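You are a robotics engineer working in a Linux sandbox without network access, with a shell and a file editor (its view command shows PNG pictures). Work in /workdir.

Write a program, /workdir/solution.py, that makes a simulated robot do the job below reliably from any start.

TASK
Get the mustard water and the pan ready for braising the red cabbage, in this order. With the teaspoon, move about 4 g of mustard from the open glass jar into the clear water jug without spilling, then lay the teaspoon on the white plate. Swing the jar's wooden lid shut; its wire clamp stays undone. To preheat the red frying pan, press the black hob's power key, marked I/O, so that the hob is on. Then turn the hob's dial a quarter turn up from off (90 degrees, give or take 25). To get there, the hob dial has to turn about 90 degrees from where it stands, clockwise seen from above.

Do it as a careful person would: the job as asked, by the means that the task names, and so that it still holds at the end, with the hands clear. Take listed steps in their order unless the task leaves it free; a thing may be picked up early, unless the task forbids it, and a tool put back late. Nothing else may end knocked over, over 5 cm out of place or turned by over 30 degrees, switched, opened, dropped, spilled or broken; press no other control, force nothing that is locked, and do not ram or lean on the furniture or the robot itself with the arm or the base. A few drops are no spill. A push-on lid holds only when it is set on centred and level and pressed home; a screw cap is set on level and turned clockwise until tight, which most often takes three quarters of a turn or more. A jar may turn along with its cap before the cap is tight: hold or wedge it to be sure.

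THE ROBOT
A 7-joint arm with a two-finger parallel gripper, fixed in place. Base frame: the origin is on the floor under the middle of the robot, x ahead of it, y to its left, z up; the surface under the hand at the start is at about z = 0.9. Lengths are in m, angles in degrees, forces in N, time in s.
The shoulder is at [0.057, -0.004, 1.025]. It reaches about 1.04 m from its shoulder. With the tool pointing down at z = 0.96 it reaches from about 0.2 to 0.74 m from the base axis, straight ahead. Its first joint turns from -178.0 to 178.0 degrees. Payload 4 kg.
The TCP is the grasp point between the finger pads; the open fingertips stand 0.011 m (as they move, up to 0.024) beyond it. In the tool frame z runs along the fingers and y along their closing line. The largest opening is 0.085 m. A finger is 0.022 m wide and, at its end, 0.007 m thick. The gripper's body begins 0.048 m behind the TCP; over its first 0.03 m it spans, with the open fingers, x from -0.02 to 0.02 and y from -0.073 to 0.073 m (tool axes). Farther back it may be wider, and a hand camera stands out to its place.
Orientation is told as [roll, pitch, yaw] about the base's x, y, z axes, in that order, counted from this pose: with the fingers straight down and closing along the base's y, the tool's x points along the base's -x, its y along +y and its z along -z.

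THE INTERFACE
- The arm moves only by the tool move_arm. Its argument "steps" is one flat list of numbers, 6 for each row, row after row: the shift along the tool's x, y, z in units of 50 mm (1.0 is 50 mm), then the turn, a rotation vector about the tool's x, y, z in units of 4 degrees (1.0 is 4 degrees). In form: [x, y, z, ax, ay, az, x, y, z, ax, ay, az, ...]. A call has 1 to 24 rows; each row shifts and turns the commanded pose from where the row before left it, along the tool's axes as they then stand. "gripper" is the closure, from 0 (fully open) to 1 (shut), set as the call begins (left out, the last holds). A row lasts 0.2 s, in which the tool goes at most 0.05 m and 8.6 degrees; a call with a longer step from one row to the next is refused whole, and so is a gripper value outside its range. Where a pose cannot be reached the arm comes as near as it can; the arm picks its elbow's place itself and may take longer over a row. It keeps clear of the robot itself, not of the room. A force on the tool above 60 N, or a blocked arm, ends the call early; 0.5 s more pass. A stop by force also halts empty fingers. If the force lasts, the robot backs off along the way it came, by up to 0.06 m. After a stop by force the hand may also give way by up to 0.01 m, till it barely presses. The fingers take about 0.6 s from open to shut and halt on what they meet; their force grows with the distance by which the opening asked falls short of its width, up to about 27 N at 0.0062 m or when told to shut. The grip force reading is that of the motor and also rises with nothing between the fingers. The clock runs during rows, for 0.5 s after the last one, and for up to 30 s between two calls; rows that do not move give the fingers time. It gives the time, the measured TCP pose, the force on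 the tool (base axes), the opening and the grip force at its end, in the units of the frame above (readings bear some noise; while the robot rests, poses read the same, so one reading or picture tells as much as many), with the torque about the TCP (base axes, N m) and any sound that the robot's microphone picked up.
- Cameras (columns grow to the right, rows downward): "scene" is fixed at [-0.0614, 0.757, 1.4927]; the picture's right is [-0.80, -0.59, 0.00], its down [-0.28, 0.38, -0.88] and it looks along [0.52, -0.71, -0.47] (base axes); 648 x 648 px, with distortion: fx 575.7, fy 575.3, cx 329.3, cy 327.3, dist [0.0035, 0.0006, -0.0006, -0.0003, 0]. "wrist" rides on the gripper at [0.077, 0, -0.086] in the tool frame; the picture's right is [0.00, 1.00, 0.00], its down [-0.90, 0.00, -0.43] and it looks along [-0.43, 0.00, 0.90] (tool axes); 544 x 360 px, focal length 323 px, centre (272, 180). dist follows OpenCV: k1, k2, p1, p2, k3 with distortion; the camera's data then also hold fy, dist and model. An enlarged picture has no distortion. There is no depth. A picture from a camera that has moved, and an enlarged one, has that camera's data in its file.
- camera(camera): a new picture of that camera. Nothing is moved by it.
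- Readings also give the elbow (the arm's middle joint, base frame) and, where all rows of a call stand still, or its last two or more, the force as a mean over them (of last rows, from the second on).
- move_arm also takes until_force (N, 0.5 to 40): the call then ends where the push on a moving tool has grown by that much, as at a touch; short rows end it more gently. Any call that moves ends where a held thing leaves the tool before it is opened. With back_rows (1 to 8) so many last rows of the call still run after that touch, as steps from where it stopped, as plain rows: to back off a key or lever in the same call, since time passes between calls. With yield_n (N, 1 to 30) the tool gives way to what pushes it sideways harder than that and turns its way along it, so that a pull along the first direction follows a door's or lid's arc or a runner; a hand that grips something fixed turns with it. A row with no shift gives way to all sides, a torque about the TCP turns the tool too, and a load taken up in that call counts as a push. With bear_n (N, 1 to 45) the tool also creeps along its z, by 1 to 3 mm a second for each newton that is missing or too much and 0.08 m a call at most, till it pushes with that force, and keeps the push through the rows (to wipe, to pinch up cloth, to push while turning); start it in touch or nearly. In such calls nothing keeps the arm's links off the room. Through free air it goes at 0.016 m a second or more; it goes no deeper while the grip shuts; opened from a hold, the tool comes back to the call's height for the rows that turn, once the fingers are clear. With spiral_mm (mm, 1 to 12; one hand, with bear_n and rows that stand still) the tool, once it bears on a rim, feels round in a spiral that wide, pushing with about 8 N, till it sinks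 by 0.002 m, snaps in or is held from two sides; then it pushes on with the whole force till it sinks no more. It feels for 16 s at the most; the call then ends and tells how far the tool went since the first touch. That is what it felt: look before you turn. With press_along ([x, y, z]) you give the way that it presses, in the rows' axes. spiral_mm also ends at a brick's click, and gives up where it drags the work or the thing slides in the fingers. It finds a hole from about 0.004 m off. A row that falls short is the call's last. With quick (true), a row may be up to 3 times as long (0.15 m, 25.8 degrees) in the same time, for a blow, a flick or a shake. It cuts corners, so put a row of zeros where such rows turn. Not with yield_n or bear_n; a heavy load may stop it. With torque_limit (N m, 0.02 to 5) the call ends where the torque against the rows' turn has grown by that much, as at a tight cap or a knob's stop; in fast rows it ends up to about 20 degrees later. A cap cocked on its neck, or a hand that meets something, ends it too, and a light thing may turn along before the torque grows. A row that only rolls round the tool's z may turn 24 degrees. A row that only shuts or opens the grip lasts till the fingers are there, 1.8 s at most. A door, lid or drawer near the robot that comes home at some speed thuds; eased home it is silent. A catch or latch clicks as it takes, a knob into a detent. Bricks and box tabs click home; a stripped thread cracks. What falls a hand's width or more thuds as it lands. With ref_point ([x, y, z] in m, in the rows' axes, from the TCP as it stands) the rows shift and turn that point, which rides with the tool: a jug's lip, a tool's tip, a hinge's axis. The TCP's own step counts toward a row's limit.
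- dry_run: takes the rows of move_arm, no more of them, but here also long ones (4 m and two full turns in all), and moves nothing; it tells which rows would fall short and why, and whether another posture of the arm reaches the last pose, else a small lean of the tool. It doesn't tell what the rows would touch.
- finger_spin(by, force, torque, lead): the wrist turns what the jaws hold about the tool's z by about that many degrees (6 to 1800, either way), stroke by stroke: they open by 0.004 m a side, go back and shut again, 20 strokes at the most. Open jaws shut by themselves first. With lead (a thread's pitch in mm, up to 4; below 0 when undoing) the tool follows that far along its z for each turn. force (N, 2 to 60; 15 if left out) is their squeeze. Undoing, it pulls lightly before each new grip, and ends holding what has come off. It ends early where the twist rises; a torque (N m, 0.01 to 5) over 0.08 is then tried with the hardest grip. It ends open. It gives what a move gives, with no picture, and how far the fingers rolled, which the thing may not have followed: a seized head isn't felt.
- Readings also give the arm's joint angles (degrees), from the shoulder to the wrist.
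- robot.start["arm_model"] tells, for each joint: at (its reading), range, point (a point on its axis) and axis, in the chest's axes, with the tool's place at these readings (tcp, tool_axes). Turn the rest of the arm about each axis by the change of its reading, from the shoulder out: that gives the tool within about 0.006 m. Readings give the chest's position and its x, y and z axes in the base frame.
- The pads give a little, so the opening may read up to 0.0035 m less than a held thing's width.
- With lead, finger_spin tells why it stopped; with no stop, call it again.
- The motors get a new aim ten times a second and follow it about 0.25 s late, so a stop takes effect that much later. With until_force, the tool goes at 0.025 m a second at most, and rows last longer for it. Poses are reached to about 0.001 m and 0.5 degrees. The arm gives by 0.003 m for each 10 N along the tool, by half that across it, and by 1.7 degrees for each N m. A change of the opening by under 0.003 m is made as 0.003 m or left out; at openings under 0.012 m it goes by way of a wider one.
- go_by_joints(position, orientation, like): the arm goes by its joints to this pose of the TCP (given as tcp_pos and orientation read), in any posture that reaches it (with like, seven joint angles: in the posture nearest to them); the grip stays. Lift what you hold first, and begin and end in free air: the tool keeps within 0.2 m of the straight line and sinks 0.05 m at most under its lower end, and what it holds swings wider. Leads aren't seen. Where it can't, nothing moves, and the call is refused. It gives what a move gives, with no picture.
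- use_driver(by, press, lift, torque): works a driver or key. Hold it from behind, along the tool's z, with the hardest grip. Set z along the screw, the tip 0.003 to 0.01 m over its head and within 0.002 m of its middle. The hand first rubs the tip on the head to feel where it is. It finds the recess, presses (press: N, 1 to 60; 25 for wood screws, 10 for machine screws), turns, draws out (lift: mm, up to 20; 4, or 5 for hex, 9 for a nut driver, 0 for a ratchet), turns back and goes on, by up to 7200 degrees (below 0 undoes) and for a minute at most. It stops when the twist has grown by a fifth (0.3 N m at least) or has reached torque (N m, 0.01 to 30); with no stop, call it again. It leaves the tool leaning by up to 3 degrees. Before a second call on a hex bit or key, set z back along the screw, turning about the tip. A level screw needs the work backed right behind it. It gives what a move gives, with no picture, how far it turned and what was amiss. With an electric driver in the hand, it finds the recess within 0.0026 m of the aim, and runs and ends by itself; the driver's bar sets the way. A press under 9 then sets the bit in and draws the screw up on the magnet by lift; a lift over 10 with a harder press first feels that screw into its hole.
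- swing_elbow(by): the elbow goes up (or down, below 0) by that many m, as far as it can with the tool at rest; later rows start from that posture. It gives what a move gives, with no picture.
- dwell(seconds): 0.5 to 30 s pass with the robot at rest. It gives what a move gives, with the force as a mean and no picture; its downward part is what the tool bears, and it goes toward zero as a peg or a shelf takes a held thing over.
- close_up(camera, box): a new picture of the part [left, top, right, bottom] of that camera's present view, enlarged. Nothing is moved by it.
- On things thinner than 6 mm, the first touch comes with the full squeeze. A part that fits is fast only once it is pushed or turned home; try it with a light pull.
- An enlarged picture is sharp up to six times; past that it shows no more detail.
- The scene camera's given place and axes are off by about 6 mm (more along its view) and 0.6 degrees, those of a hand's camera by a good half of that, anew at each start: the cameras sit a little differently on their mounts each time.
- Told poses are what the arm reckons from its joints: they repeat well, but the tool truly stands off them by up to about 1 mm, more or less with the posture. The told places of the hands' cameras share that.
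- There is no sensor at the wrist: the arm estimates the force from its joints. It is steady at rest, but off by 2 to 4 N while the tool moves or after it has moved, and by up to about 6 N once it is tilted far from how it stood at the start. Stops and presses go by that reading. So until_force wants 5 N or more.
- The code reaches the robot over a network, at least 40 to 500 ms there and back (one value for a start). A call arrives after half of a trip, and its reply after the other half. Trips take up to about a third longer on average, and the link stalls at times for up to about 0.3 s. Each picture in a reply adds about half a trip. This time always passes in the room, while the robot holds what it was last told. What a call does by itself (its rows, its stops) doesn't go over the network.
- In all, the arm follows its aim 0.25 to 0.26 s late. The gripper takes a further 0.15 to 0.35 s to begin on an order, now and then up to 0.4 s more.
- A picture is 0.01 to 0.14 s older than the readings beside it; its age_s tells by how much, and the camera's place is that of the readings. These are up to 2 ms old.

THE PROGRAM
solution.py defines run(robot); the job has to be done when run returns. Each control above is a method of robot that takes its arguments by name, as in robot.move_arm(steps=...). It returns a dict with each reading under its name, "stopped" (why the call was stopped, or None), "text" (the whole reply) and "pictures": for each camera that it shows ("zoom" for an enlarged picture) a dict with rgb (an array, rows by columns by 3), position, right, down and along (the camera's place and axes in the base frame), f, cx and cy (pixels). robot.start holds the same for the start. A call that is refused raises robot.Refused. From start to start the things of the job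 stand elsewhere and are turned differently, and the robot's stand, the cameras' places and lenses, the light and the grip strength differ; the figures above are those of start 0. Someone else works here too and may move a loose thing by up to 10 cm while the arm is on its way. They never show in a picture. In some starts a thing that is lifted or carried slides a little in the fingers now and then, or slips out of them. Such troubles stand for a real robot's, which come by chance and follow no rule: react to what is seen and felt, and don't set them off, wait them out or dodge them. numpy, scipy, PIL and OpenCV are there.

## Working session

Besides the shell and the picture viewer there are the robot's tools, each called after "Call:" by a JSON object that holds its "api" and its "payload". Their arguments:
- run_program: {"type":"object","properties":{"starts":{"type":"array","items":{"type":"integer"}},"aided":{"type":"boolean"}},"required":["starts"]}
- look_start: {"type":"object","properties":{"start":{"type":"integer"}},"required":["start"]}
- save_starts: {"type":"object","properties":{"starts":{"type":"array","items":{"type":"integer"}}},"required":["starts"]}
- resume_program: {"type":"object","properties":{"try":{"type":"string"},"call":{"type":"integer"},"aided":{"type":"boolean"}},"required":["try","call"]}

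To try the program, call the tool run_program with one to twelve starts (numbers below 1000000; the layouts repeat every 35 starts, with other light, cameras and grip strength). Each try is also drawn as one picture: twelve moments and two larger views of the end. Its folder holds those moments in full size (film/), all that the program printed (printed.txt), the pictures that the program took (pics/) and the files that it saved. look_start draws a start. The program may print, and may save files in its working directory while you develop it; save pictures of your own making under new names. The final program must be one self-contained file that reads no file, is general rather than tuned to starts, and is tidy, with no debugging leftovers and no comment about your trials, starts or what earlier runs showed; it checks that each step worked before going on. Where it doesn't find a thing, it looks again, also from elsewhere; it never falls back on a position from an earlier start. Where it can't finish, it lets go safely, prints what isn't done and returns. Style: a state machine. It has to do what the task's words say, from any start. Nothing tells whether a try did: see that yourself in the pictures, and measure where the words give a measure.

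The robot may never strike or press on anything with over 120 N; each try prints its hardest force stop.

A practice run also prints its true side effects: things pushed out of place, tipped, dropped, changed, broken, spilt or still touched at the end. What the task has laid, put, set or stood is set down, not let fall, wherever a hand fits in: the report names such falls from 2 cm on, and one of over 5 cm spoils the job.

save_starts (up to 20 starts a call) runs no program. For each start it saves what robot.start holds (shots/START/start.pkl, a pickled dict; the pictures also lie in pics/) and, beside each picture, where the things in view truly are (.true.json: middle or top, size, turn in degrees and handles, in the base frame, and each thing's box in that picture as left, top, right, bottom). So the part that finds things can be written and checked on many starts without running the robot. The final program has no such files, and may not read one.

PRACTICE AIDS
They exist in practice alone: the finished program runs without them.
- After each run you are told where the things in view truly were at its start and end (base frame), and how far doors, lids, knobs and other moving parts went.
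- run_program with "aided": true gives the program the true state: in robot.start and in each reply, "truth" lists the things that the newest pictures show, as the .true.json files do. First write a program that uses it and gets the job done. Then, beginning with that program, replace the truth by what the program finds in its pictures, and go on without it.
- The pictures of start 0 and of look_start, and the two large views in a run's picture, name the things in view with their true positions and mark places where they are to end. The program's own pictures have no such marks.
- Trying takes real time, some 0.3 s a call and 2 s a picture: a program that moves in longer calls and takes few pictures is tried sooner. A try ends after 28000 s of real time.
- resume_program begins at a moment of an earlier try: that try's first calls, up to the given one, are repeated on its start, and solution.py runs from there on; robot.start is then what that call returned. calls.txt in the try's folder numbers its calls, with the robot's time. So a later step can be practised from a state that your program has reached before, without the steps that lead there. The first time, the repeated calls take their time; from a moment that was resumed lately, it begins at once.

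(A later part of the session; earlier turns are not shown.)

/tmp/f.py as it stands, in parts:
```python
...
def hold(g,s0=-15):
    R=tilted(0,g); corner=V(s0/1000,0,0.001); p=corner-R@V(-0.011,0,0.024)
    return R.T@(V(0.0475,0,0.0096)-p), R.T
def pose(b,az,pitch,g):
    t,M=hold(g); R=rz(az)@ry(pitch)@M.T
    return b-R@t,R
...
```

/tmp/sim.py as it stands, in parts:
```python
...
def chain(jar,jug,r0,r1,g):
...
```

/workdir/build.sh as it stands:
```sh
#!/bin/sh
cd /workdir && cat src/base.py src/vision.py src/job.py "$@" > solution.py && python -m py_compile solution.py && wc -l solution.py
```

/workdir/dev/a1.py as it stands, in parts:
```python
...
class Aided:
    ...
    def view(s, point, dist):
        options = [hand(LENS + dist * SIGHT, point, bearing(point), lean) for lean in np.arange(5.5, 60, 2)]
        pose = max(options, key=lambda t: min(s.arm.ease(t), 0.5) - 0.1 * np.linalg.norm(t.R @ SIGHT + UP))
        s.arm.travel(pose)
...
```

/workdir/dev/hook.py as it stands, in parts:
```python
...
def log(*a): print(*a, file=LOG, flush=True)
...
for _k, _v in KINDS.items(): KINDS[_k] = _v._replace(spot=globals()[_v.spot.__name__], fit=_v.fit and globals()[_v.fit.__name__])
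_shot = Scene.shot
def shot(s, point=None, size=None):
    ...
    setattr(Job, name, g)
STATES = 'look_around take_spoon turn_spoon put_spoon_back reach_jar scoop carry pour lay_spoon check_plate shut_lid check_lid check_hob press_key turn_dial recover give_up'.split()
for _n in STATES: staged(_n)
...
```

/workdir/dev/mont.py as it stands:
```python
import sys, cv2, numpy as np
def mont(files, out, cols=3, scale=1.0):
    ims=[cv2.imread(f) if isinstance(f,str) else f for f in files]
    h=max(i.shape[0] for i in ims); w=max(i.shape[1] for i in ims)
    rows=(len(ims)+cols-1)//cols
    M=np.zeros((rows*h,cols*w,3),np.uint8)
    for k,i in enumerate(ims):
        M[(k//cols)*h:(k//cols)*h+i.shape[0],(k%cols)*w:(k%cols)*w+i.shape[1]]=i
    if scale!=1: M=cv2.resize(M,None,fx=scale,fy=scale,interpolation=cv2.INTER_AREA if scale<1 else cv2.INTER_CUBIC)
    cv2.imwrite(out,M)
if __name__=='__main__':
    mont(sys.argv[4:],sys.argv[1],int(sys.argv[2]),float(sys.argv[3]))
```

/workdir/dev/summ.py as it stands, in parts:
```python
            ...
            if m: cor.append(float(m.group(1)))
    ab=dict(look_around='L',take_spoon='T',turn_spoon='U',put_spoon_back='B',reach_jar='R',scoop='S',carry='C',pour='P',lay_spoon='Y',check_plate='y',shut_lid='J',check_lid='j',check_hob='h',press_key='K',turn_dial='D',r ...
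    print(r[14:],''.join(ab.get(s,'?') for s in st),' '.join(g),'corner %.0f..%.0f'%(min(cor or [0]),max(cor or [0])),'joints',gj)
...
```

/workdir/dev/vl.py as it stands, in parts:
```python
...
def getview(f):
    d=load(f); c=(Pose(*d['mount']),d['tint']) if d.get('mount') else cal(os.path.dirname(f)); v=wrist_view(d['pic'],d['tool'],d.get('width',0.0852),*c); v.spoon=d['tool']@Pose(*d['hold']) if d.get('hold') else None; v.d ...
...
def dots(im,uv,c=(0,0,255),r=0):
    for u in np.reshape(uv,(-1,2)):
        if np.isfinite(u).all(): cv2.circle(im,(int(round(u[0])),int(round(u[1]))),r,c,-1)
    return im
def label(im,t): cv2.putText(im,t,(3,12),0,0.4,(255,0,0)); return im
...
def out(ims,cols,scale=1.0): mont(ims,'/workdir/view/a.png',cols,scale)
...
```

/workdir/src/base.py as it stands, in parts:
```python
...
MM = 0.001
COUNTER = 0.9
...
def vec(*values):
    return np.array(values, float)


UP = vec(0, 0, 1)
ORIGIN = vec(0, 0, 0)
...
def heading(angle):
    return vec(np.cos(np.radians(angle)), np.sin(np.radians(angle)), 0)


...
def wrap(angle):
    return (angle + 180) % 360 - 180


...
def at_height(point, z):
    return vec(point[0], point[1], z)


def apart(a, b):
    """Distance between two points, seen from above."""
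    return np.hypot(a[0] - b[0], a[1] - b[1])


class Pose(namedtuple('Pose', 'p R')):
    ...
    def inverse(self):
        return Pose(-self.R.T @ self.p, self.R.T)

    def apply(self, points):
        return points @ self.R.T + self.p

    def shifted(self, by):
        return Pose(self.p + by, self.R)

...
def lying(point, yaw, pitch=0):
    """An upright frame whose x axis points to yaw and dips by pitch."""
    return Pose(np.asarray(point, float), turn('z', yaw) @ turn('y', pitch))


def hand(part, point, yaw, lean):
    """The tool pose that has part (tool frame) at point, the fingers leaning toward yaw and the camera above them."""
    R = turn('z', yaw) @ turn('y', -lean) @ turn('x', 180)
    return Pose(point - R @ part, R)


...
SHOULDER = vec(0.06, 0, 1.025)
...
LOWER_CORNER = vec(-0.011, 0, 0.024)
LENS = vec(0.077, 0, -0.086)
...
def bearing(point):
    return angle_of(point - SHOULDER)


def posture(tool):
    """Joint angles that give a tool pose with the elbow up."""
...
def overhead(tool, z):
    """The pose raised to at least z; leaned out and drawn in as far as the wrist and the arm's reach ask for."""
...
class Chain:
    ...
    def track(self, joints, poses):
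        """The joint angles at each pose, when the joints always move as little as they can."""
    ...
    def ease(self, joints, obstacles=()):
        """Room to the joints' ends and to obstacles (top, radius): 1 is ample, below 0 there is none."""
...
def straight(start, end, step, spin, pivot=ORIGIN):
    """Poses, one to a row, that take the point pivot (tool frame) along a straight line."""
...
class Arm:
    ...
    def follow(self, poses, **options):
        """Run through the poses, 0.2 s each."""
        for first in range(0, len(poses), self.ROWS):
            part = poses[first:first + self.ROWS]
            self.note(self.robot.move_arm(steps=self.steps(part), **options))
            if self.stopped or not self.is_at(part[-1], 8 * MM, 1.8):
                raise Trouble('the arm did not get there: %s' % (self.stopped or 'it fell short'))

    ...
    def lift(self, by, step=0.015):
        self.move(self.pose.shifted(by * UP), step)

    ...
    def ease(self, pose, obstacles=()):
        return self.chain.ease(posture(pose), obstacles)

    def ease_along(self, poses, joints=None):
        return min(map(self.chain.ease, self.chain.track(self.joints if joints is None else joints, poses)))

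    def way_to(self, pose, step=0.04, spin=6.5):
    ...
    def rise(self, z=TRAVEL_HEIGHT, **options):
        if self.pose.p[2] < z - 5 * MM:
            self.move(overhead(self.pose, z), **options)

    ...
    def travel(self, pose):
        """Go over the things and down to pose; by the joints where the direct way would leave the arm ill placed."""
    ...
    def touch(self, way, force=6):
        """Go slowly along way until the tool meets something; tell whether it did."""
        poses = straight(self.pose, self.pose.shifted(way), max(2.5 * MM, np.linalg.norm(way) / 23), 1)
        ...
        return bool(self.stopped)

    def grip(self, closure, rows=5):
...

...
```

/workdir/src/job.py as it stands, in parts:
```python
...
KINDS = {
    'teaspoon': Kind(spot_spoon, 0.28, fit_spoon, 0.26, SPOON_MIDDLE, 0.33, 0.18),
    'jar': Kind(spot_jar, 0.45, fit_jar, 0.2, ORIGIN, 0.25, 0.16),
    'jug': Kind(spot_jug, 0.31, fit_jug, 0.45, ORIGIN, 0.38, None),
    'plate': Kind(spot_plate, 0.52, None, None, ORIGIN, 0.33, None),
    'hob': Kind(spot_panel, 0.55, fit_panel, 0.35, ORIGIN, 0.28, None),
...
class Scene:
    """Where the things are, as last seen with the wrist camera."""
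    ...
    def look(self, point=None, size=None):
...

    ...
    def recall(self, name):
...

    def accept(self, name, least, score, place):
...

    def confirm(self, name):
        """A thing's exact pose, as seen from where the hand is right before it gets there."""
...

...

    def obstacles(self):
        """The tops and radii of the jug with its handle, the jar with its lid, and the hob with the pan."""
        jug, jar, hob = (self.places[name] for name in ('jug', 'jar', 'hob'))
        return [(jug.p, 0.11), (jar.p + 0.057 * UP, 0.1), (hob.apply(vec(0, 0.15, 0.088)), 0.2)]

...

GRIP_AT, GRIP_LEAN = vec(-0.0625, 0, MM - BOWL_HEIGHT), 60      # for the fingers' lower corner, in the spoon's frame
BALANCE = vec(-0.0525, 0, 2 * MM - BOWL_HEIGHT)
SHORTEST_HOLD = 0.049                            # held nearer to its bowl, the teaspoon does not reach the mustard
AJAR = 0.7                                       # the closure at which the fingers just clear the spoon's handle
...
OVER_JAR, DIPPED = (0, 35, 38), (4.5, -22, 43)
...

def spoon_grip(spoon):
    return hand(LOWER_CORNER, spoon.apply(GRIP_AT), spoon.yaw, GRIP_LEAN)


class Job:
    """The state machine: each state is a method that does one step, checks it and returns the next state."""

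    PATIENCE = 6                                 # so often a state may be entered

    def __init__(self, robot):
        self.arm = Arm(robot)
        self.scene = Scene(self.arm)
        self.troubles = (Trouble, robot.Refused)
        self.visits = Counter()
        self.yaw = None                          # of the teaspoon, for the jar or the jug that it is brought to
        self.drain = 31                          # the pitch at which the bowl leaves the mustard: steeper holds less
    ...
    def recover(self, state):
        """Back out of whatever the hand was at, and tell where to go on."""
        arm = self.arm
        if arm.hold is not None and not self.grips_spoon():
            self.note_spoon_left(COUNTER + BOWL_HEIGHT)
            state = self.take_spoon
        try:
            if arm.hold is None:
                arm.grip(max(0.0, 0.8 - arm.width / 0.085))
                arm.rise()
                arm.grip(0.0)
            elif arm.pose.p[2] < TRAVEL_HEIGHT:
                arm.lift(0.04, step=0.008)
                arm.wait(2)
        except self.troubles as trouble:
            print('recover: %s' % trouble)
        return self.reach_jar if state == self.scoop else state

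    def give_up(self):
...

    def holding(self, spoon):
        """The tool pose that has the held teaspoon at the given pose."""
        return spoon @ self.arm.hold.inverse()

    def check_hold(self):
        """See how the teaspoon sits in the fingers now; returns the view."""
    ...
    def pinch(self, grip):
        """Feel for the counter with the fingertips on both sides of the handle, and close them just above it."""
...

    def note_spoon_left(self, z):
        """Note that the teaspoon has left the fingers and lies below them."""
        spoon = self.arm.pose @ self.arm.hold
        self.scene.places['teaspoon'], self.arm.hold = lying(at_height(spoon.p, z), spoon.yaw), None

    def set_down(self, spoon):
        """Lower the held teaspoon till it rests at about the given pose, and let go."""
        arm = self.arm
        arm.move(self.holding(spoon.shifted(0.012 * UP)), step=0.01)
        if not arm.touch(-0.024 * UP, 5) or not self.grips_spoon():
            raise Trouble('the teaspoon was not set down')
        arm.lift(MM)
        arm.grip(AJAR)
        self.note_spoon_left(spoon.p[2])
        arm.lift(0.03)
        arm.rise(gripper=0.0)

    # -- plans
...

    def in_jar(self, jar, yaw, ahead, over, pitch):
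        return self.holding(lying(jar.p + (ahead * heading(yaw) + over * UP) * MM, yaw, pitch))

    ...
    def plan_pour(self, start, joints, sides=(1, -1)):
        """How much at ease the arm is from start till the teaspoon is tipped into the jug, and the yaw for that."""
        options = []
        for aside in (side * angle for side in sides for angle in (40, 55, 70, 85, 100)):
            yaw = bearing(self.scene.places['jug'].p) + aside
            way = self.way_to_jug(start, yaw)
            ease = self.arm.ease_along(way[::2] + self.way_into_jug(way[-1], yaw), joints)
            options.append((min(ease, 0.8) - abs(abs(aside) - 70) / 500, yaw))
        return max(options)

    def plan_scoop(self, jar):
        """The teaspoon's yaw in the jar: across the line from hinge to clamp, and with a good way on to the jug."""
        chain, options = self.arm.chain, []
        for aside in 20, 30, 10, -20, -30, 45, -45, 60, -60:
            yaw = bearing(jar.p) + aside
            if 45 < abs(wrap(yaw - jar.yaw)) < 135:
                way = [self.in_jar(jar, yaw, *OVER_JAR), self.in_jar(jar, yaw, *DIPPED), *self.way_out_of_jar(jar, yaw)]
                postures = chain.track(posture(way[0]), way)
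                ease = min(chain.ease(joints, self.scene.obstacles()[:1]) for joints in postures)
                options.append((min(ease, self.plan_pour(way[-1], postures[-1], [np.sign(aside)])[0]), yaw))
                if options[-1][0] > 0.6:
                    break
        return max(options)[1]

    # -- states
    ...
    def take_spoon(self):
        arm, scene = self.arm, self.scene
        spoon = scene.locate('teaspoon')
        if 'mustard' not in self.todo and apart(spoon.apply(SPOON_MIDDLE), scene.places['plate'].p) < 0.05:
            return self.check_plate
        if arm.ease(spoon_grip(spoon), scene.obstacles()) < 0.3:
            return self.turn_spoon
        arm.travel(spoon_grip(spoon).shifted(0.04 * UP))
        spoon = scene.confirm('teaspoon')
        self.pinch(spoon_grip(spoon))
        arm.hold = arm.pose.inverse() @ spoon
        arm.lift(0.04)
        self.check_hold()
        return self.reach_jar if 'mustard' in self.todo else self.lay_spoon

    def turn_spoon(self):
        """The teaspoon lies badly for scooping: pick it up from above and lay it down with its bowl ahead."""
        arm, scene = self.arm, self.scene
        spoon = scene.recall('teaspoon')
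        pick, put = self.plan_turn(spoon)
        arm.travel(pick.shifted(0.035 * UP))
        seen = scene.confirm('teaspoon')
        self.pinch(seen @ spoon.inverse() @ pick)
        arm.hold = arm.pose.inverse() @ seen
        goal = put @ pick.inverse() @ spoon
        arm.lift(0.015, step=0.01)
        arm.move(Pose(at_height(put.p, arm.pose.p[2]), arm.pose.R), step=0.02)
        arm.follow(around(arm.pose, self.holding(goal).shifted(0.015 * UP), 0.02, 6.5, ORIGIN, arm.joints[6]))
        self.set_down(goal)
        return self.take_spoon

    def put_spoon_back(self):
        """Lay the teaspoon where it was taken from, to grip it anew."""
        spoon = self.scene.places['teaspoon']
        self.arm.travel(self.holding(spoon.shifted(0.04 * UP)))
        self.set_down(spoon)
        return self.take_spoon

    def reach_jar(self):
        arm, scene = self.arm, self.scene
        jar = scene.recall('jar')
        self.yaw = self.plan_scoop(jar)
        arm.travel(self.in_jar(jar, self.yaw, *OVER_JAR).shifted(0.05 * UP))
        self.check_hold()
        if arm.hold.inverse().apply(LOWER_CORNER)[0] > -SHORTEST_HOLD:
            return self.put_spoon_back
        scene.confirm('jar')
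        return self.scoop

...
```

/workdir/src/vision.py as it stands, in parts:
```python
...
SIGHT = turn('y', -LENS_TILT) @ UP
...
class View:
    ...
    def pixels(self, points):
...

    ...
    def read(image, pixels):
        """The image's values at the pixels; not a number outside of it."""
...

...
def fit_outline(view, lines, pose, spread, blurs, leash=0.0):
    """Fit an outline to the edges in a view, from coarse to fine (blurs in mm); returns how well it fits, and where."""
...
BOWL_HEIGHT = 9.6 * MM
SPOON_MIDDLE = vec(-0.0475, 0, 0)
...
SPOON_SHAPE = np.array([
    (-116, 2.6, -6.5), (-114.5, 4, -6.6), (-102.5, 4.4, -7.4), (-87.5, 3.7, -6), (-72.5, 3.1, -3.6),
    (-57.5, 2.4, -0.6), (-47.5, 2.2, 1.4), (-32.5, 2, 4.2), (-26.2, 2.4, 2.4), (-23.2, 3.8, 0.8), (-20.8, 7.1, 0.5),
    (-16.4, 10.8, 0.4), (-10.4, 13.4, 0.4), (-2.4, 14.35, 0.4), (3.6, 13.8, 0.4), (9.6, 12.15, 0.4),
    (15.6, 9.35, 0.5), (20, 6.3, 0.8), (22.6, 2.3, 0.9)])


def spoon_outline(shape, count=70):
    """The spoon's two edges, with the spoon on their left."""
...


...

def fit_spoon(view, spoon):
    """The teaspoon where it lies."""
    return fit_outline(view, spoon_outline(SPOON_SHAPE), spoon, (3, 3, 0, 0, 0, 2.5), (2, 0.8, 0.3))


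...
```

```bash
cd /workdir && python - <<'EOF'
def sub(s,a,b):
    assert s.count(a)==1,(s.count(a),a); return s.replace(a,b)
p='src/vision.py'; s=open(p).read()
s=sub(s,'''(22.6, 2.3, 0.9)])

''','''(22.6, 2.3, 0.9)])
OVERTURNED_SHAPE = SPOON_SHAPE * vec(1, 1, -1) - np.outer(6.4 + 0.061 * SPOON_SHAPE[:, 0], UP)

''')
s=sub(s,'''def fit_spoon(view, spoon):
    """The teaspoon where it lies."""
    return fit_outline(view, spoon_outline(SPOON_SHAPE), spoon, (3, 3, 0, 0, 0, 2.5), (2, 0.8, 0.3))
''','''def fit_either_way_up(view, spoon):
    return [fit_outline(view, spoon_outline(shape), spoon, (3, 3, 0, 0, 0, 2.5), (2, 0.8, 0.3))
            for shape in (SPOON_SHAPE, OVERTURNED_SHAPE)]


def fit_spoon(view, spoon):
    """The teaspoon where it lies."""
    return max(fit_either_way_up(view, spoon), key=lambda fit: fit[0])
''')
open(p,'w').write(s)

p='src/base.py'; s=open(p).read()
s=sub(s,'''    def ease_along(self, poses, joints=None):
        return min(map(self.chain.ease, self.chain.track(self.joints if joints is None else joints, poses)))
''','''    def ease_along(self, poses, joints, obstacles=()):
        return min(self.chain.ease(then, obstacles) for then in self.chain.track(joints, poses))
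''')
open(p,'w').write(s)

p='src/job.py'; s=open(p).read()
s=sub(s,'''    def obstacles(self):
''','''    def spoon_is_overturned(self):
        """Tell which way up the teaspoon lies, from the arch of its neck as seen from the side."""
        spoon, obstacles = self.places['teaspoon'], self.obstacles()
        point = spoon.apply(SPOON_MIDDLE)
        poses = [hand(LENS + 0.35 * SIGHT, point, bearing(point) + aside, lean)
                 for aside in range(-90, 91, 15) for lean in range(-5, 70, 5)]
        self.arm.travel(max(poses, key=lambda pose: min(self.arm.ease(pose, obstacles), 0.6) - abs(posture(pose)[6]) / 900
                            + min(abs(pose.R @ SIGHT @ spoon.R[:, 1]), 0.5)))
        upright, overturned = fit_either_way_up(self.look(point, KINDS['teaspoon'].size), spoon)
        self.accept('teaspoon', KINDS['teaspoon'].fitted, max(upright[0], overturned[0]), spoon)
        return overturned[0] > upright[0]

    def obstacles(self):
''')
s=sub(s,'''GRIP_AT, GRIP_LEAN = vec(-0.0625, 0, MM - BOWL_HEIGHT), 60      # for the fingers' lower corner, in the spoon's frame
BALANCE''','''# Where the fingertips go to scoop with the teaspoon, to flip it and to turn it, in its own frame.
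SCOOP_GRIP = vec(-0.0625, 0, MM - BOWL_HEIGHT)
END_GRIP = vec(-0.097, 0, MM - BOWL_HEIGHT)
BALANCE''')
s=sub(s,'''def spoon_grip(spoon):
    return hand(LOWER_CORNER, spoon.apply(GRIP_AT), spoon.yaw, GRIP_LEAN)


''','')
s=sub(s,'''    def holding(self, spoon):
''','''    def scoop_grip(self, spoon):
        """The grip from behind; the farther off the jar is, the flatter it has to be for the arm to reach into it."""
        lean = np.interp(apart(self.scene.places['jar'].p, SHOULDER), (0.75, 0.81), (60, 70))
        return hand(LOWER_CORNER, spoon.apply(SCOOP_GRIP), spoon.yaw, lean)

    def holding(self, spoon):
''')
s=s.replace('spoon_grip(','self.scoop_grip(')
s=sub(s,"PATIENCE = 6  ","PATIENCE = 12 ")
s=sub(s,'''        return self.reach_jar if state == self.scoop else state
''','''        state = {self.turn_spoon: self.take_spoon, self.flip_spoon: self.take_spoon, self.scoop: self.reach_jar,
                 self.press_key: self.check_hob, self.turn_dial: self.check_hob}.get(state, state)
        return self.put_spoon_back if state == self.take_spoon and arm.hold is not None else state
''')
s=sub(s,'''    def in_jar(self''','''    def plan_flip(self, spoon):
        """Up with the teaspoon's end, half a roll of the hand, and down again while the bowl bears on the counter."""
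        def station(yaw, pitch, lean, roll, over=0.0):
            end = lying(at_height(spoon.p, COUNTER + over), yaw, pitch).apply(vec(-0.12, 0, 0))
            return hand(vec(0, 0, 0.012), end, yaw, lean) @ lying(ORIGIN, roll)

        def way(yaw, side):
            poses = straight(self.arm.pose, station(yaw, 52, 65, 0, 0.03), 0.02, 5)
            poses += [station(yaw, 52, 65, side * roll, 0.03) for roll in np.linspace(0, 180, 25)]
            poses += [station(yaw, 52, 65, 180, over) for over in (0.02, 0.01, 0.005)]
            return poses + [station(yaw, 52 - 40 * share, 65 - 30 * share, 180) for share in np.linspace(0, 1, 20)]

        ways = [way(spoon.yaw + aside, side) for aside in (0, 20, -20, 40, -40) for side in (1, -1)]
        return max(ways, key=lambda way: min(self.arm.ease_along(way, self.arm.joints, self.scene.obstacles()), 0.4))

    def in_jar(self''')
s=sub(s,'''            return self.turn_spoon
        arm.travel(''','''            return self.turn_spoon
        if 'mustard' in self.todo and scene.spoon_is_overturned():
            return self.flip_spoon
        arm.travel(''')
s=sub(s,'''        spoon = scene.recall('teaspoon')
        pick, put''','''        spoon = scene.places['teaspoon']
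        pick, put''')
s=sub(s,'''    def put_spoon_back(self):
''','''    def flip_spoon(self):
        """The teaspoon lies overturned: take it by its end and lay it down the right way up."""
        arm, scene = self.arm, self.scene

        def by_end(spoon):
            return hand(LOWER_CORNER, spoon.apply(END_GRIP), spoon.yaw, 60)

        arm.travel(by_end(scene.places['teaspoon']).shifted(0.04 * UP))
        spoon = scene.confirm('teaspoon')
        self.pinch(by_end(spoon))
        arm.hold = arm.pose.inverse() @ spoon
        arm.follow(self.plan_flip(spoon))
        self.let_go(spoon)
        return self.take_spoon

    def put_spoon_back(self):
''')
s=sub(s,'''    def note_spoon_left(self, z):
        """Note that the teaspoon has left the fingers and lies below them."""
        spoon = self.arm.pose @ self.arm.hold
        self.scene.places['teaspoon'], self.arm.hold = lying(at_height(spoon.p, z), spoon.yaw), None
''','''    def below_hold(self, z):
        """Where the teaspoon comes to lie when it leaves the fingers."""
        spoon = self.arm.pose @ self.arm.hold
        return lying(at_height(spoon.p, z), spoon.yaw)

    def let_go(self, spoon):
        self.arm.grip(AJAR)
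        self.scene.places['teaspoon'], self.arm.hold = spoon, None
        self.arm.lift(0.03)
        self.arm.rise(gripper=0.0)
''')
s=sub(s,'''        arm.grip(AJAR)
        self.note_spoon_left(spoon.p[2])
        arm.lift(0.03)
        arm.rise(gripper=0.0)
''','''        self.let_go(self.below_hold(spoon.p[2]))
''')
s=sub(s,'''            self.note_spoon_left(COUNTER + BOWL_HEIGHT)
''','''            self.scene.places['teaspoon'], arm.hold = self.below_hold(COUNTER + BOWL_HEIGHT), None
''')
s=sub(s,'''        self.yaw = self.plan_scoop(jar)
        arm.travel(self.in_jar(jar, self.yaw, *OVER_JAR).shifted(0.05 * UP))
        self.check_hold()
        if arm.hold.inverse().apply(LOWER_CORNER)[0] > -SHORTEST_HOLD:
''','''        ease, self.yaw = self.plan_scoop(jar)
        over = self.in_jar(jar, self.yaw, *OVER_JAR)
        arm.travel(overhead(over, over.p[2] + 0.05))
        self.check_hold()
        if ease < -0.6 or arm.hold.inverse().apply(LOWER_CORNER)[0] > -SHORTEST_HOLD:
''')
s=sub(s,'''        """The teaspoon's yaw in the jar: across the line from hinge to clamp, and with a good way on to the jug."""
''','''        """How much at ease the arm is from the jar to the jug, and the teaspoon's yaw: between hinge and clamp."""
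''')
s=sub(s,"        return max(options)[1]\n","        return max(options)\n")
open(p,'w').write(s)
p='dev/hook.py'; s=open(p).read()
s=sub(s,"turn_spoon put_spoon_back","turn_spoon flip_spoon put_spoon_back")
s=sub(s,"_shot = Scene.shot","""_either = fit_either_way_up
def fit_either_way_up(view, spoon):
    r = _either(view, spoon); d = spoon.p - view.eye.p; d /= np.linalg.norm(d)
    log('  either up %.2f over %.2f side %.2f along %.2f tilt %s' % (r[0][0], r[1][0], abs(d @ spoon.R[:, 1]), d @ spoon.R[:, 0], TRUTH.get('teaspoon', {}).get('tilt'))); return r
_shot = Scene.shot""")
open(p,'w').write(s)
p='dev/summ.py'; s=open(p).read()
s=s.replace("turn_spoon='U'","turn_spoon='U',flip_spoon='F'")
open(p,'w').write(s)
EOF
cat > dev/x_over.py <<'EOF'

_reach = Job.reach_jar
@functools.wraps(_reach)
def reach_jar(s):
    if 'over' in DEV:
        return None if STOP else _reach(s)
    DEV['over'] = 1; a = s.arm; spoon = s.scene.places['teaspoon']
    way = s.plan_flip(spoon)[:-20]
    a.follow(way); a.touch(-0.04 * UP, 5); s.let_go(spoon)
    return s.take_spoon
Job.reach_jar = reach_jar
STOP = True
EOF
./build.sh dev/hook.py dev/x_over.py
```

```text
1533 solution.py
```

Call:
{"api": "run_program", "payload": {"starts": [7,14], "aided": true}}

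```text
start 7: the program ran to its end; ended at 178 s after 90 calls; force stops 0; side effects: teaspoon is still touched; picture: runs/023_start7/film.png
truly, at the start (base frame, m): teaspoon middle [0.241, 0.399, 0.907], turned 85.0 degrees; clip-top mustard jar middle [0.65, 0.351, 0.957], turned -76.0 degrees; water jug middle [0.334, 0.111, 0.972], turned 121.0 degrees; side plate middle [0.362, -0.226, 0.91], turned 35.0 degrees; wooden jar lid middle [0.67, 0.272, 1.022], turned to 125.0 degrees (shut 0.0, open 125.0); hob power key middle [0.587, -0.145, 0.952], slid to -0.0 (shut 0.0, open 0.002); hob dial middle [0.587, -0.335, 0.965], turned to 0.0 degrees (shut 0.0, open 235.0); silicone turner middle [0.647, -0.015, 0.908], turned 180.0 degrees
truly, at the end (base frame, m): teaspoon middle [0.323, 0.375, 0.947], turned 136.0 degrees; clip-top mustard jar middle [0.65, 0.351, 0.957], turned -76.0 degrees; water jug middle [0.334, 0.111, 0.972], turned 121.0 degrees; side plate middle [0.362, -0.226, 0.91], turned 35.0 degrees; wooden jar lid middle [0.67, 0.272, 1.022], turned to 125.0 degrees (shut 0.0, open 125.0); hob power key middle [0.587, -0.145, 0.952], slid to -0.0 (shut 0.0, open 0.002); hob dial middle [0.587, -0.335, 0.965], turned to 0.0 degrees (shut 0.0, open 235.0); heap of mustard middle [0.595, 0.294, 0.927]; little mustard dish middle [0.595, 0.293, 0.918], turned -92.0 degrees; wire clamp bow middle [0.63, 0.427, 1.007], slid to -0.0 (shut 0.0, open 0.009); wire clamp loop middle [0.634, 0.413, 1.006], turned to 235.0 degrees (shut 0.0, open 235.0); wire clamp lever middle [0.637, 0.401, 1.017], turned to 155.0 degrees (shut 0.0, open 155.0); frankfurter sausage middle [0.65, 0.247, 0.927]; burlap cloth middle [0.664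, 0.329, 0.901], its own corners [[0.467, 0.436, 0.901], [0.617, 0.109, 0.901], [0.862, 0.222, 0.901], [0.715, 0.55, 0.901]], 100% lying open; hot dog bun middle [0.656, 0.24, 0.931]
truly, parts that move: wooden jar lid turns from 0 (shut) to 125 (open) degrees: 125 at the start, 125 to 125 on the way, 125 at the end; hob power key slides from 0 (shut) to 2 (open) mm: -0 at the start, -0 to -0 on the way, -0 at the end; hob dial turns from 0 (shut) to 235 (open) degrees: 0 at the start, 0 to 0 on the way, 0 at the end; wire clamp lever turns from 0 (shut) to 155 (open) degrees: 155 at the start, 155 to 155 on the way, 155 at the end; wire clamp loop turns from 0 (shut) to 235 (open) degrees: 235 at the start, 235 to 235 on the way, 235 at the end; wire clamp bow slides from 0 (shut) to 9 (open) mm: -0 at the start, -0 to -0 on the way, -0 at the end
Not done: the mustard is not in the jug; the teaspoon is not on the plate; the jar is not shut; the hob is not on; the dial is not turned up.

start 14: the program ran to its end; ended at 143 s after 75 calls; force stops 0; side effects: teaspoon is still touched; picture: runs/023_start14/film.png
truly, at the start (base frame, m): teaspoon middle [0.27, 0.29, 0.907], turned 101.0 degrees; clip-top mustard jar middle [0.65, 0.351, 0.957], turned -76.0 degrees; water jug middle [0.34, 0.099, 0.972], turned -19.0 degrees; side plate middle [0.425, -0.316, 0.91], turned 177.0 degrees; wooden jar lid middle [0.67, 0.272, 1.022], turned to 125.0 degrees (shut 0.0, open 125.0); hob power key middle [0.587, -0.145, 0.952], slid to -0.0 (shut 0.0, open 0.002); hob dial middle [0.587, -0.335, 0.965], turned to 0.0 degrees (shut 0.0, open 235.0)
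truly, at the end (base frame, m): teaspoon middle [0.325, 0.334, 0.948], turned 149.0 degrees; clip-top mustard jar middle [0.65, 0.351, 0.957], turned -76.0 degrees; water jug middle [0.34, 0.099, 0.972], turned -19.0 degrees; side plate middle [0.425, -0.316, 0.91], turned 177.0 degrees; wooden jar lid middle [0.67, 0.272, 1.022], turned to 125.0 degrees (shut 0.0, open 125.0); hob power key middle [0.587, -0.145, 0.952], slid to -0.0 (shut 0.0, open 0.002); hob dial middle [0.587, -0.335, 0.965], turned to 0.0 degrees (shut 0.0, open 235.0); utensil drawer middle [0.406, 0.25, 0.768], slid to 0.0 (shut 0.0, open 0.34); heap of mustard middle [0.595, 0.294, 0.927]; little mustard dish middle [0.595, 0.293, 0.918], turned -92.0 degrees; wire clamp loop middle [0.634, 0.413, 1.006], turned to 235.0 degrees (shut 0.0, open 235.0); wire clamp lever middle [0.637, 0.401, 1.017], turned to 155.0 degrees (shut 0.0, open 155.0); wire clamp bow middle [0.63, 0.427, 1.007], slid to -0.0 (shut 0.0, open 0.009); frankfurter sausage middle [0.65, 0.247, 0.927]; hot dog bun middle [0.656, 0.24, 0.931]; burlap cloth middle [0.664, 0.329, 0.901], its own corners [[0.467, 0.436, 0.901], [0.617, 0.109, 0.901], [0.862, 0.222, 0.901], [0.715, 0.55, 0.901]], 100% lying open
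truly, parts that move: wooden jar lid turns from 0 (shut) to 125 (open) degrees: 125 at the start, 125 to 125 on the way, 125 at the end; hob power key slides from 0 (shut) to 2 (open) mm: -0 at the start, -0 to -0 on the way, -0 at the end; hob dial turns from 0 (shut) to 235 (open) degrees: 0 at the start, 0 to 0 on the way, 0 at the end; wire clamp lever turns from 0 (shut) to 155 (open) degrees: 155 at the start, 155 to 155 on the way, 155 at the end; wire clamp loop turns from 0 (shut) to 235 (open) degrees: 235 at the start, 235 to 235 on the way, 235 at the end; wire clamp bow slides from 0 (shut) to 9 (open) mm: -0 at the start, -0 to -0 on the way, -0 at the end; utensil drawer slides from 0 (shut) to 340 (open) mm: 0 at the start, 0 to 0 on the way, 0 at the end
Not done: the mustard is not in the jug; the teaspoon is not on the plate; the jar is not shut; the hob is not on; the dial is not turned up.
```

```bash
cd /workdir && python dev/summ.py 023; grep -h "either\|STATE" runs/023*/log.txt | cut -c1-100; sed -n '/STATE flip/,/STATE take/p' runs/023_start7/log.txt | cut -c1-150; sed -n '/STATE flip/,/STATE take/p' runs/023_start14/log.txt | cut -c1-150; ls runs/023_start7/film
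```

```text
023_start7 LTUTTFT  corner -63..-63 joints 4
    s:spoon 0.54/69 s:jar 0.73/4 s:jug 0.52/2 s:plate 0.90/1 s:panel 0.78/1 f:jug 0.90/1 f:jar 0.84/1 open 0.74/1 f:spoon 0.33/70 f:held 0.58/1
023_start14 LTUTT  corner -65..-64 joints 4
    s:spoon 0.53/80 s:jar 0.74/5 s:jug 0.56/2 s:plate 0.91/2 s:panel 0.83/3 f:jug 0.94/2 f:jar 0.87/2 open 0.70/2 f:spoon 0.34/82 f:held 0.51/81
STATE look_around t 0.0
STATE take_spoon t 41.4
  either up 0.50 over 0.47 side 0.01 along 0.14 tilt 0
STATE turn_spoon t 45.1
  either up 0.58 over 0.40 side 0.01 along -0.17 tilt 0
STATE take_spoon t 72.0
  either up 0.45 over 0.41 side 0.01 along 0.13 tilt 0
  either up 0.47 over 0.35 side 0.42 along 0.12 tilt 0
  either up 0.53 over 0.46 side 0.00 along 0.59 tilt 0
STATE take_spoon t 117.3
  either up 0.32 over 0.34 side 0.01 along 0.13 tilt 176
  either up 0.41 over 0.40 side 0.47 along -0.05 tilt 176
  either up 0.30 over 0.37 side 0.00 along 0.59 tilt 176
STATE look_around t 0.0
STATE take_spoon t 40.9
  either up 0.49 over 0.47 side 0.01 along 0.15 tilt 0
STATE turn_spoon t 44.8
  either up 0.59 over 0.41 side 0.03 along -0.16 tilt 0
STATE take_spoon t 70.5
  either up 0.51 over 0.49 side 0.00 along 0.14 tilt 0
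  either up 0.58 over 0.42 side 0.43 along 0.12 tilt 0
  either up 0.52 over 0.43 side 0.02 along 0.58 tilt 0
STATE take_spoon t 114.9
  either up 0.33 over 0.33 side 0.01 along 0.03 tilt 176
  either up 0.35 over 0.42 side 0.42 along 0.04 tilt 176
STATE flip_spoon t 123.9
  either up 0.35 over 0.49 side 0.02 along 0.68 tilt 176
STATE take_spoon t 154.8
  either up 0.51 over 0.47 side 0.01 along 0.10 tilt 0
  either up 0.50 over 0.38 side 0.43 along 0.06 tilt 0
  either up 0.51 over 0.44 side 0.01 along 0.57 tilt 0
STATE flip_spoon t 123.9
    move t 129.4 [0.3547, 0.3417, 0.9634] q [16, 42, -1, 91, -49, 86, 140] w 0.0852 F [-1.8, -0.1, 1.0]  
  pic 21_flip_spoon 0.18
  either up 0.35 over 0.49 side 0.02 along 0.68 tilt 176
  fit_spoon 0.49 [0.2769 0.4186 0.9096] 136.1 err [-68.   65.4] -179.9  (0.3s)
    move t 131.7 [0.3582, 0.3408, 0.9297] q [16, 46, -1, 91, -48, 84, 142] w 0.0256 F [-1.1, -0.5, 0.6]  
    move t 133.7 [0.3585, 0.3404, 0.9216] q [16, 47, 0, 91, -49, 84, 144] w 0.0256 F [-0.7, -0.4, 1.8] stopped in row 7: the force on the tool changed
    move t 134.7 [0.3584, 0.3405, 0.9234] q [16, 47, 0, 91, -49, 84, 143] w 0.0256 F [-0.8, -0.4, 0.7]  
    move t 136.7 [0.3583, 0.3411, 0.9232] q [17, 46, 0, 91, -49, 84, 143] w 0.0088 F [-1.5, -0.1, 0.8]  
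    move t 142.4 [0.3377, 0.3593, 1.0296] q [28, 38, 16, 90, -59, 100, 13] w 0.0088 F [-1.6, 0.1, 0.7]  
    move t 147.8 [0.3619, 0.337, 0.9592] q [41, 37, 30, 92, -52, 90, -37] w 0.0088 F [0.5, -1.1, 1.7]  
    move t 149.6 [0.3661, 0.3327, 0.9347] q [47, 36, 34, 94, -49, 82, -39] w 0.0088 F [0.2, 0.1, 0.6]  
    move t 151.6 [0.366, 0.3326, 0.9347] q [47, 36, 34, 94, -49, 82, -39] w 0.0252 F [0.0, 0.7, -0.7]  
    move t 153.0 [0.3661, 0.3325, 0.9655] q [47, 33, 34, 92, -47, 85, -42] w 0.0252 F [-1.3, 1.6, -0.1]  
    move t 154.8 [0.3652, 0.3328, 1.1092] q [48, 25, 36, 76, -44, 102, -58] w 0.0852 F [-2.1, 0.0, -0.3]  
STATE take_spoon t 154.8
00_0s.png
01_17s.png
02_38s.png
03_52s.png
04_64s.png
05_78s.png
06_87s.png
07_104s.png
08_120s.png
09_137s.png
10_160s.png
11_178s.png
```

View /workdir/runs/023_start7/film.png

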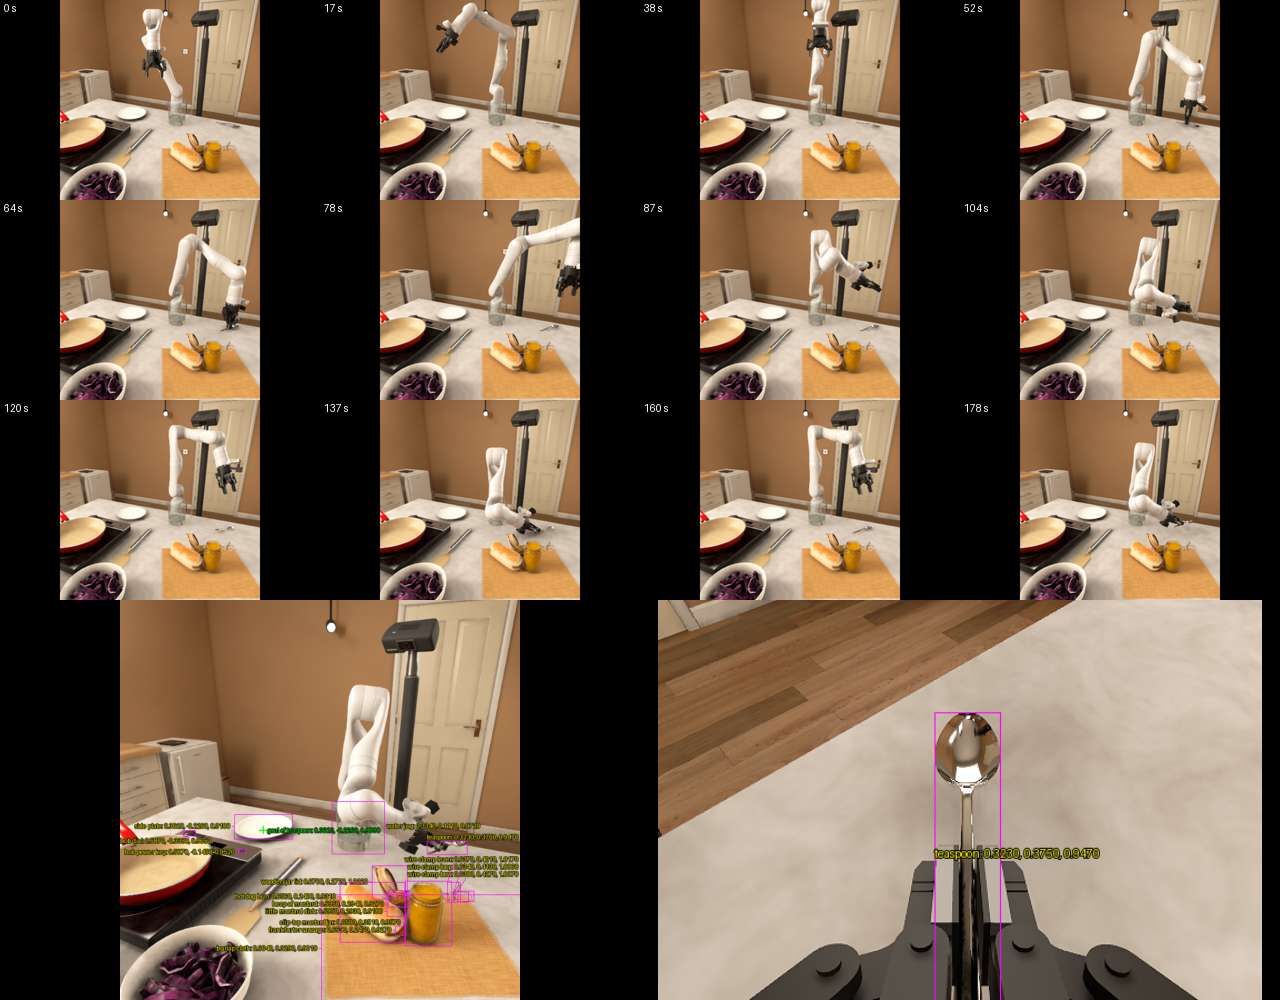

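```bash
cd /workdir/dev && cat > t53.py <<'EOF'
from vl import *
ims=[]
for f in sorted(glob.glob('/workdir/runs/023*/[0-9][0-9]_[tf]*.pkl')):
    v=getview(f)
    if v.focal<330 or v.spoon is not None: continue
    t=v.T['teaspoon']; c=vec(*t['centre']); sp=lying(at_height(c+0.0475*heading(t['yaw']),0.9096),t['yaw'])
    s=(c-v.eye.p); s/=np.linalg.norm(s)
    if abs(s@sp.R[:,1])<0.3: continue
    r=fit_either_way_up(v,sp)
    a,b=v.pixels(sp.apply(np.array([(-0.125,0,0),(0.03,0,0)]))); d=b-a; L=np.linalg.norm(d); d/=L; k=680/L
    M=np.array([[d[0],d[1],0],[-d[1],d[0],0]])*k; M[:,2]=vec(0,70)-M[:,:2]@a
    im=cv2.warpAffine(np.ascontiguousarray(v.d['pic']['rgb'][:,:,::-1]),M,(680,140),flags=cv2.INTER_CUBIC)
    for (sc,P),S,col in zip(r,(SPOON_SHAPE,OVERTURNED_SHAPE),((0,0,255),(0,200,0))):
        dots(im,v.pixels(P.apply(spoon_outline(S))).reshape(-1,2)@M[:,:2].T+M[:,2],col,1)
    ims.append(label(im,'%s tilt %d up(red) %.2f over(green) %.2f'%(f[14:-4],t['tilt'],r[0][0],r[1][0])))
out(ims,2,1.0)
EOF
python t53.py
```

```text
(no output)
```

View /workdir/view/a.png

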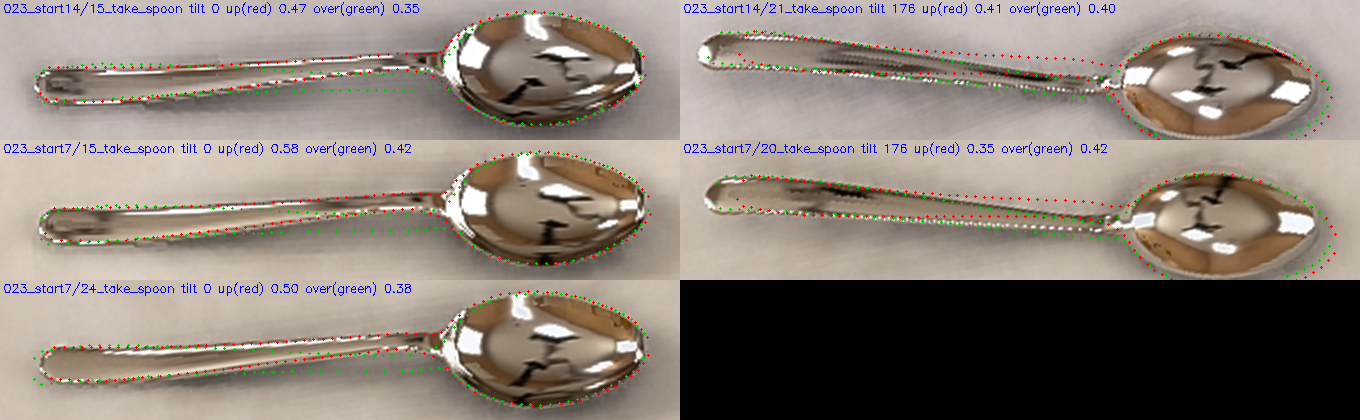

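```bash
cd /workdir/dev && cat > t54.py <<'EOF'
from vl import *
for run in sorted(sum((glob.glob('/workdir/runs/%s*'%a) for a in sys.argv[1:]),[])):
  top=None
  for f in sorted(glob.glob(run+'/[0-9][0-9]_take*.pkl')):
    v=getview(f)
    if v.focal<330 or v.spoon is not None: continue
    t=v.T['teaspoon']; c=vec(*t['centre']); sp=lying(at_height(c+0.0475*heading(t['yaw']),0.9096),t['yaw'])
    s=(c-v.eye.p); s/=np.linalg.norm(s)
    if abs(s@sp.R[:,1])<0.25: top=fit_spoon(v,sp)[1]; continue
    r=fit_either_way_up(v,top)
    print(f[14:-4],t['tilt'],'side %.2f'%abs(s@sp.R[:,1]),' '.join('%.2f dyaw %.1f dy %.1f |'%(sc,wrap(P.yaw-top.yaw),top.inverse().apply(P.p)[1]*1000) for sc,P in r))
EOF
python t54.py 023
```

```text
023_start14/15_take_spoon 0 side 0.42 0.47 dyaw 0.3 dy 0.0 | 0.35 dyaw 5.5 dy 3.4 |
023_start14/21_take_spoon 176 side 0.45 0.41 dyaw -9.7 dy -8.9 | 0.40 dyaw -3.3 dy -4.2 |
023_start7/15_take_spoon 0 side 0.43 0.58 dyaw 0.4 dy -0.2 | 0.42 dyaw 6.0 dy 3.3 |
023_start7/20_take_spoon 176 side 0.42 0.35 dyaw -6.3 dy -5.1 | 0.42 dyaw -0.9 dy -1.3 |
023_start7/24_take_spoon 0 side 0.42 0.50 dyaw 0.4 dy 0.0 | 0.38 dyaw 5.9 dy 3.5 |
```

```bash
cd /workdir/dev && cat > t55.py <<'EOF'
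from vl import *
ims=[]
def variant(k,up):
    S=OVERTURNED_SHAPE.copy(); S[10:,:2]*=k; S[10:,2]+=up; return S
V=[(1,0),(0.94,1),(0.9,2),(0.86,3)]
for f in sorted(glob.glob('/workdir/runs/02[23]*/[0-9][0-9]_[tf]*.pkl')):
    v=getview(f)
    if v.focal<330 or v.spoon is not None or v.T['teaspoon']['tilt']<90: continue
    t=v.T['teaspoon']; c=vec(*t['centre']); sp=lying(at_height(c+0.0475*heading(t['yaw']),0.9096),t['yaw'])
    r=[fit_outline(v, spoon_outline(variant(*k)), sp, (3, 3, 0, 0, 0, 2.5), (2, 0.8, 0.3)) for k in V]
    print(f[14:-4],' | '.join('%.2f %s %.1f'%(s,(sp.inverse().apply(P.p)[:2]*1000).round(1),wrap(P.yaw-sp.yaw)) for s,P in r))
    a,b=v.pixels(sp.apply(np.array([(-0.125,0,0),(0.03,0,0)]))); d=b-a; L=np.linalg.norm(d); d/=L; k=680/L
    M=np.array([[d[0],d[1],0],[-d[1],d[0],0]])*k; M[:,2]=vec(0,80)-M[:,:2]@a
    im=cv2.warpAffine(np.ascontiguousarray(v.d['pic']['rgb'][:,:,::-1]),M,(680,160),flags=cv2.INTER_CUBIC)
    dots(im,v.pixels(r[0][1].apply(spoon_outline(OVERTURNED_SHAPE))).reshape(-1,2)@M[:,:2].T+M[:,2],(0,200,0),1)
    ims.append(label(im,'%s %.2f'%(f[14:-4],r[0][0])))
out([ims[i] for i in (0,1,5,8)],2,1.0)
EOF
python t55.py
```

```text
022_start10/20_take_spoon 0.31 [0.  2.4] 2.1 | 0.30 [0.2 1.9] 1.5 | 0.41 [ 0.8 -1.7] -1.2 | 0.42 [-0.1 -1.1] -0.6
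022_start10/23_take_spoon 0.46 [-0.  -1.9] -2.4 | 0.47 [-1.6 -0.4] -1.4 | 0.51 [-1.4 -0. ] -1.1 | 0.53 [-1.1  0.3] -0.8
022_start10/24_take_spoon 0.44 [1.8 2. ] 0.7 | 0.47 [0.9 1.3] 0.1 | 0.49 [0.  0.6] -0.5 | 0.49 [-1.4  0.3] -0.8
022_start10/26_take_spoon 0.44 [-0.7 -2.1] -2.3 | 0.44 [ 0.1 -1.4] -1.8 | 0.49 [ 0.2 -0.8] -1.3 | 0.50 [-0.9 -0.5] -0.9
022_start10/27_take_spoon 0.41 [ 0.7 -0.1] -0.7 | 0.44 [ 0.6 -0.2] -0.8 | 0.45 [-1.3 -0.4] -1.0 | 0.45 [-1.2 -0.2] -0.9
023_start14/20_take_spoon 0.34 [0.3 2.8] 1.6 | 0.34 [-0.1  1.9] 1.0 | 0.38 [-1.4  1.5] 0.5 | 0.38 [-2.2  1.1] 0.2
023_start14/21_take_spoon 0.40 [ 0.6 -1.4] -1.8 | 0.46 [-1.   0.1] -0.8 | 0.46 [-0.5 -0.6] -1.3 | 0.39 [-0.3 -0.6] -1.3
023_start14/22_take_spoon 0.37 [-3.1  2.3] 1.4 | 0.44 [0.4 0.3] -0.3 | 0.44 [-0.1  0.5] -0.2 | 0.44 [-3.1  0.5] -0.2
023_start7/19_take_spoon 0.33 [ 4.7 -0.4] -0.4 | 0.33 [ 4.5 -0.1] -0.2 | 0.35 [-0.5 -0.7] -0.7 | 0.39 [ 0.6 -0.1] -0.3
023_start7/20_take_spoon 0.42 [ 1.4 -2. ] -1.6 | 0.43 [-0.3  0.1] -0.4 | 0.46 [ 0.3 -0.7] -0.9 | 0.42 [ 0.3 -1. ] -1.1
023_start7/21_flip_spoon 0.49 [-0.3  0.2] 0.1 | 0.51 [-0.8 -0.1] -0.2 | 0.50 [-2.7  0.4] 0.2 | 0.51 [-2.9  0.8] 0.5
```

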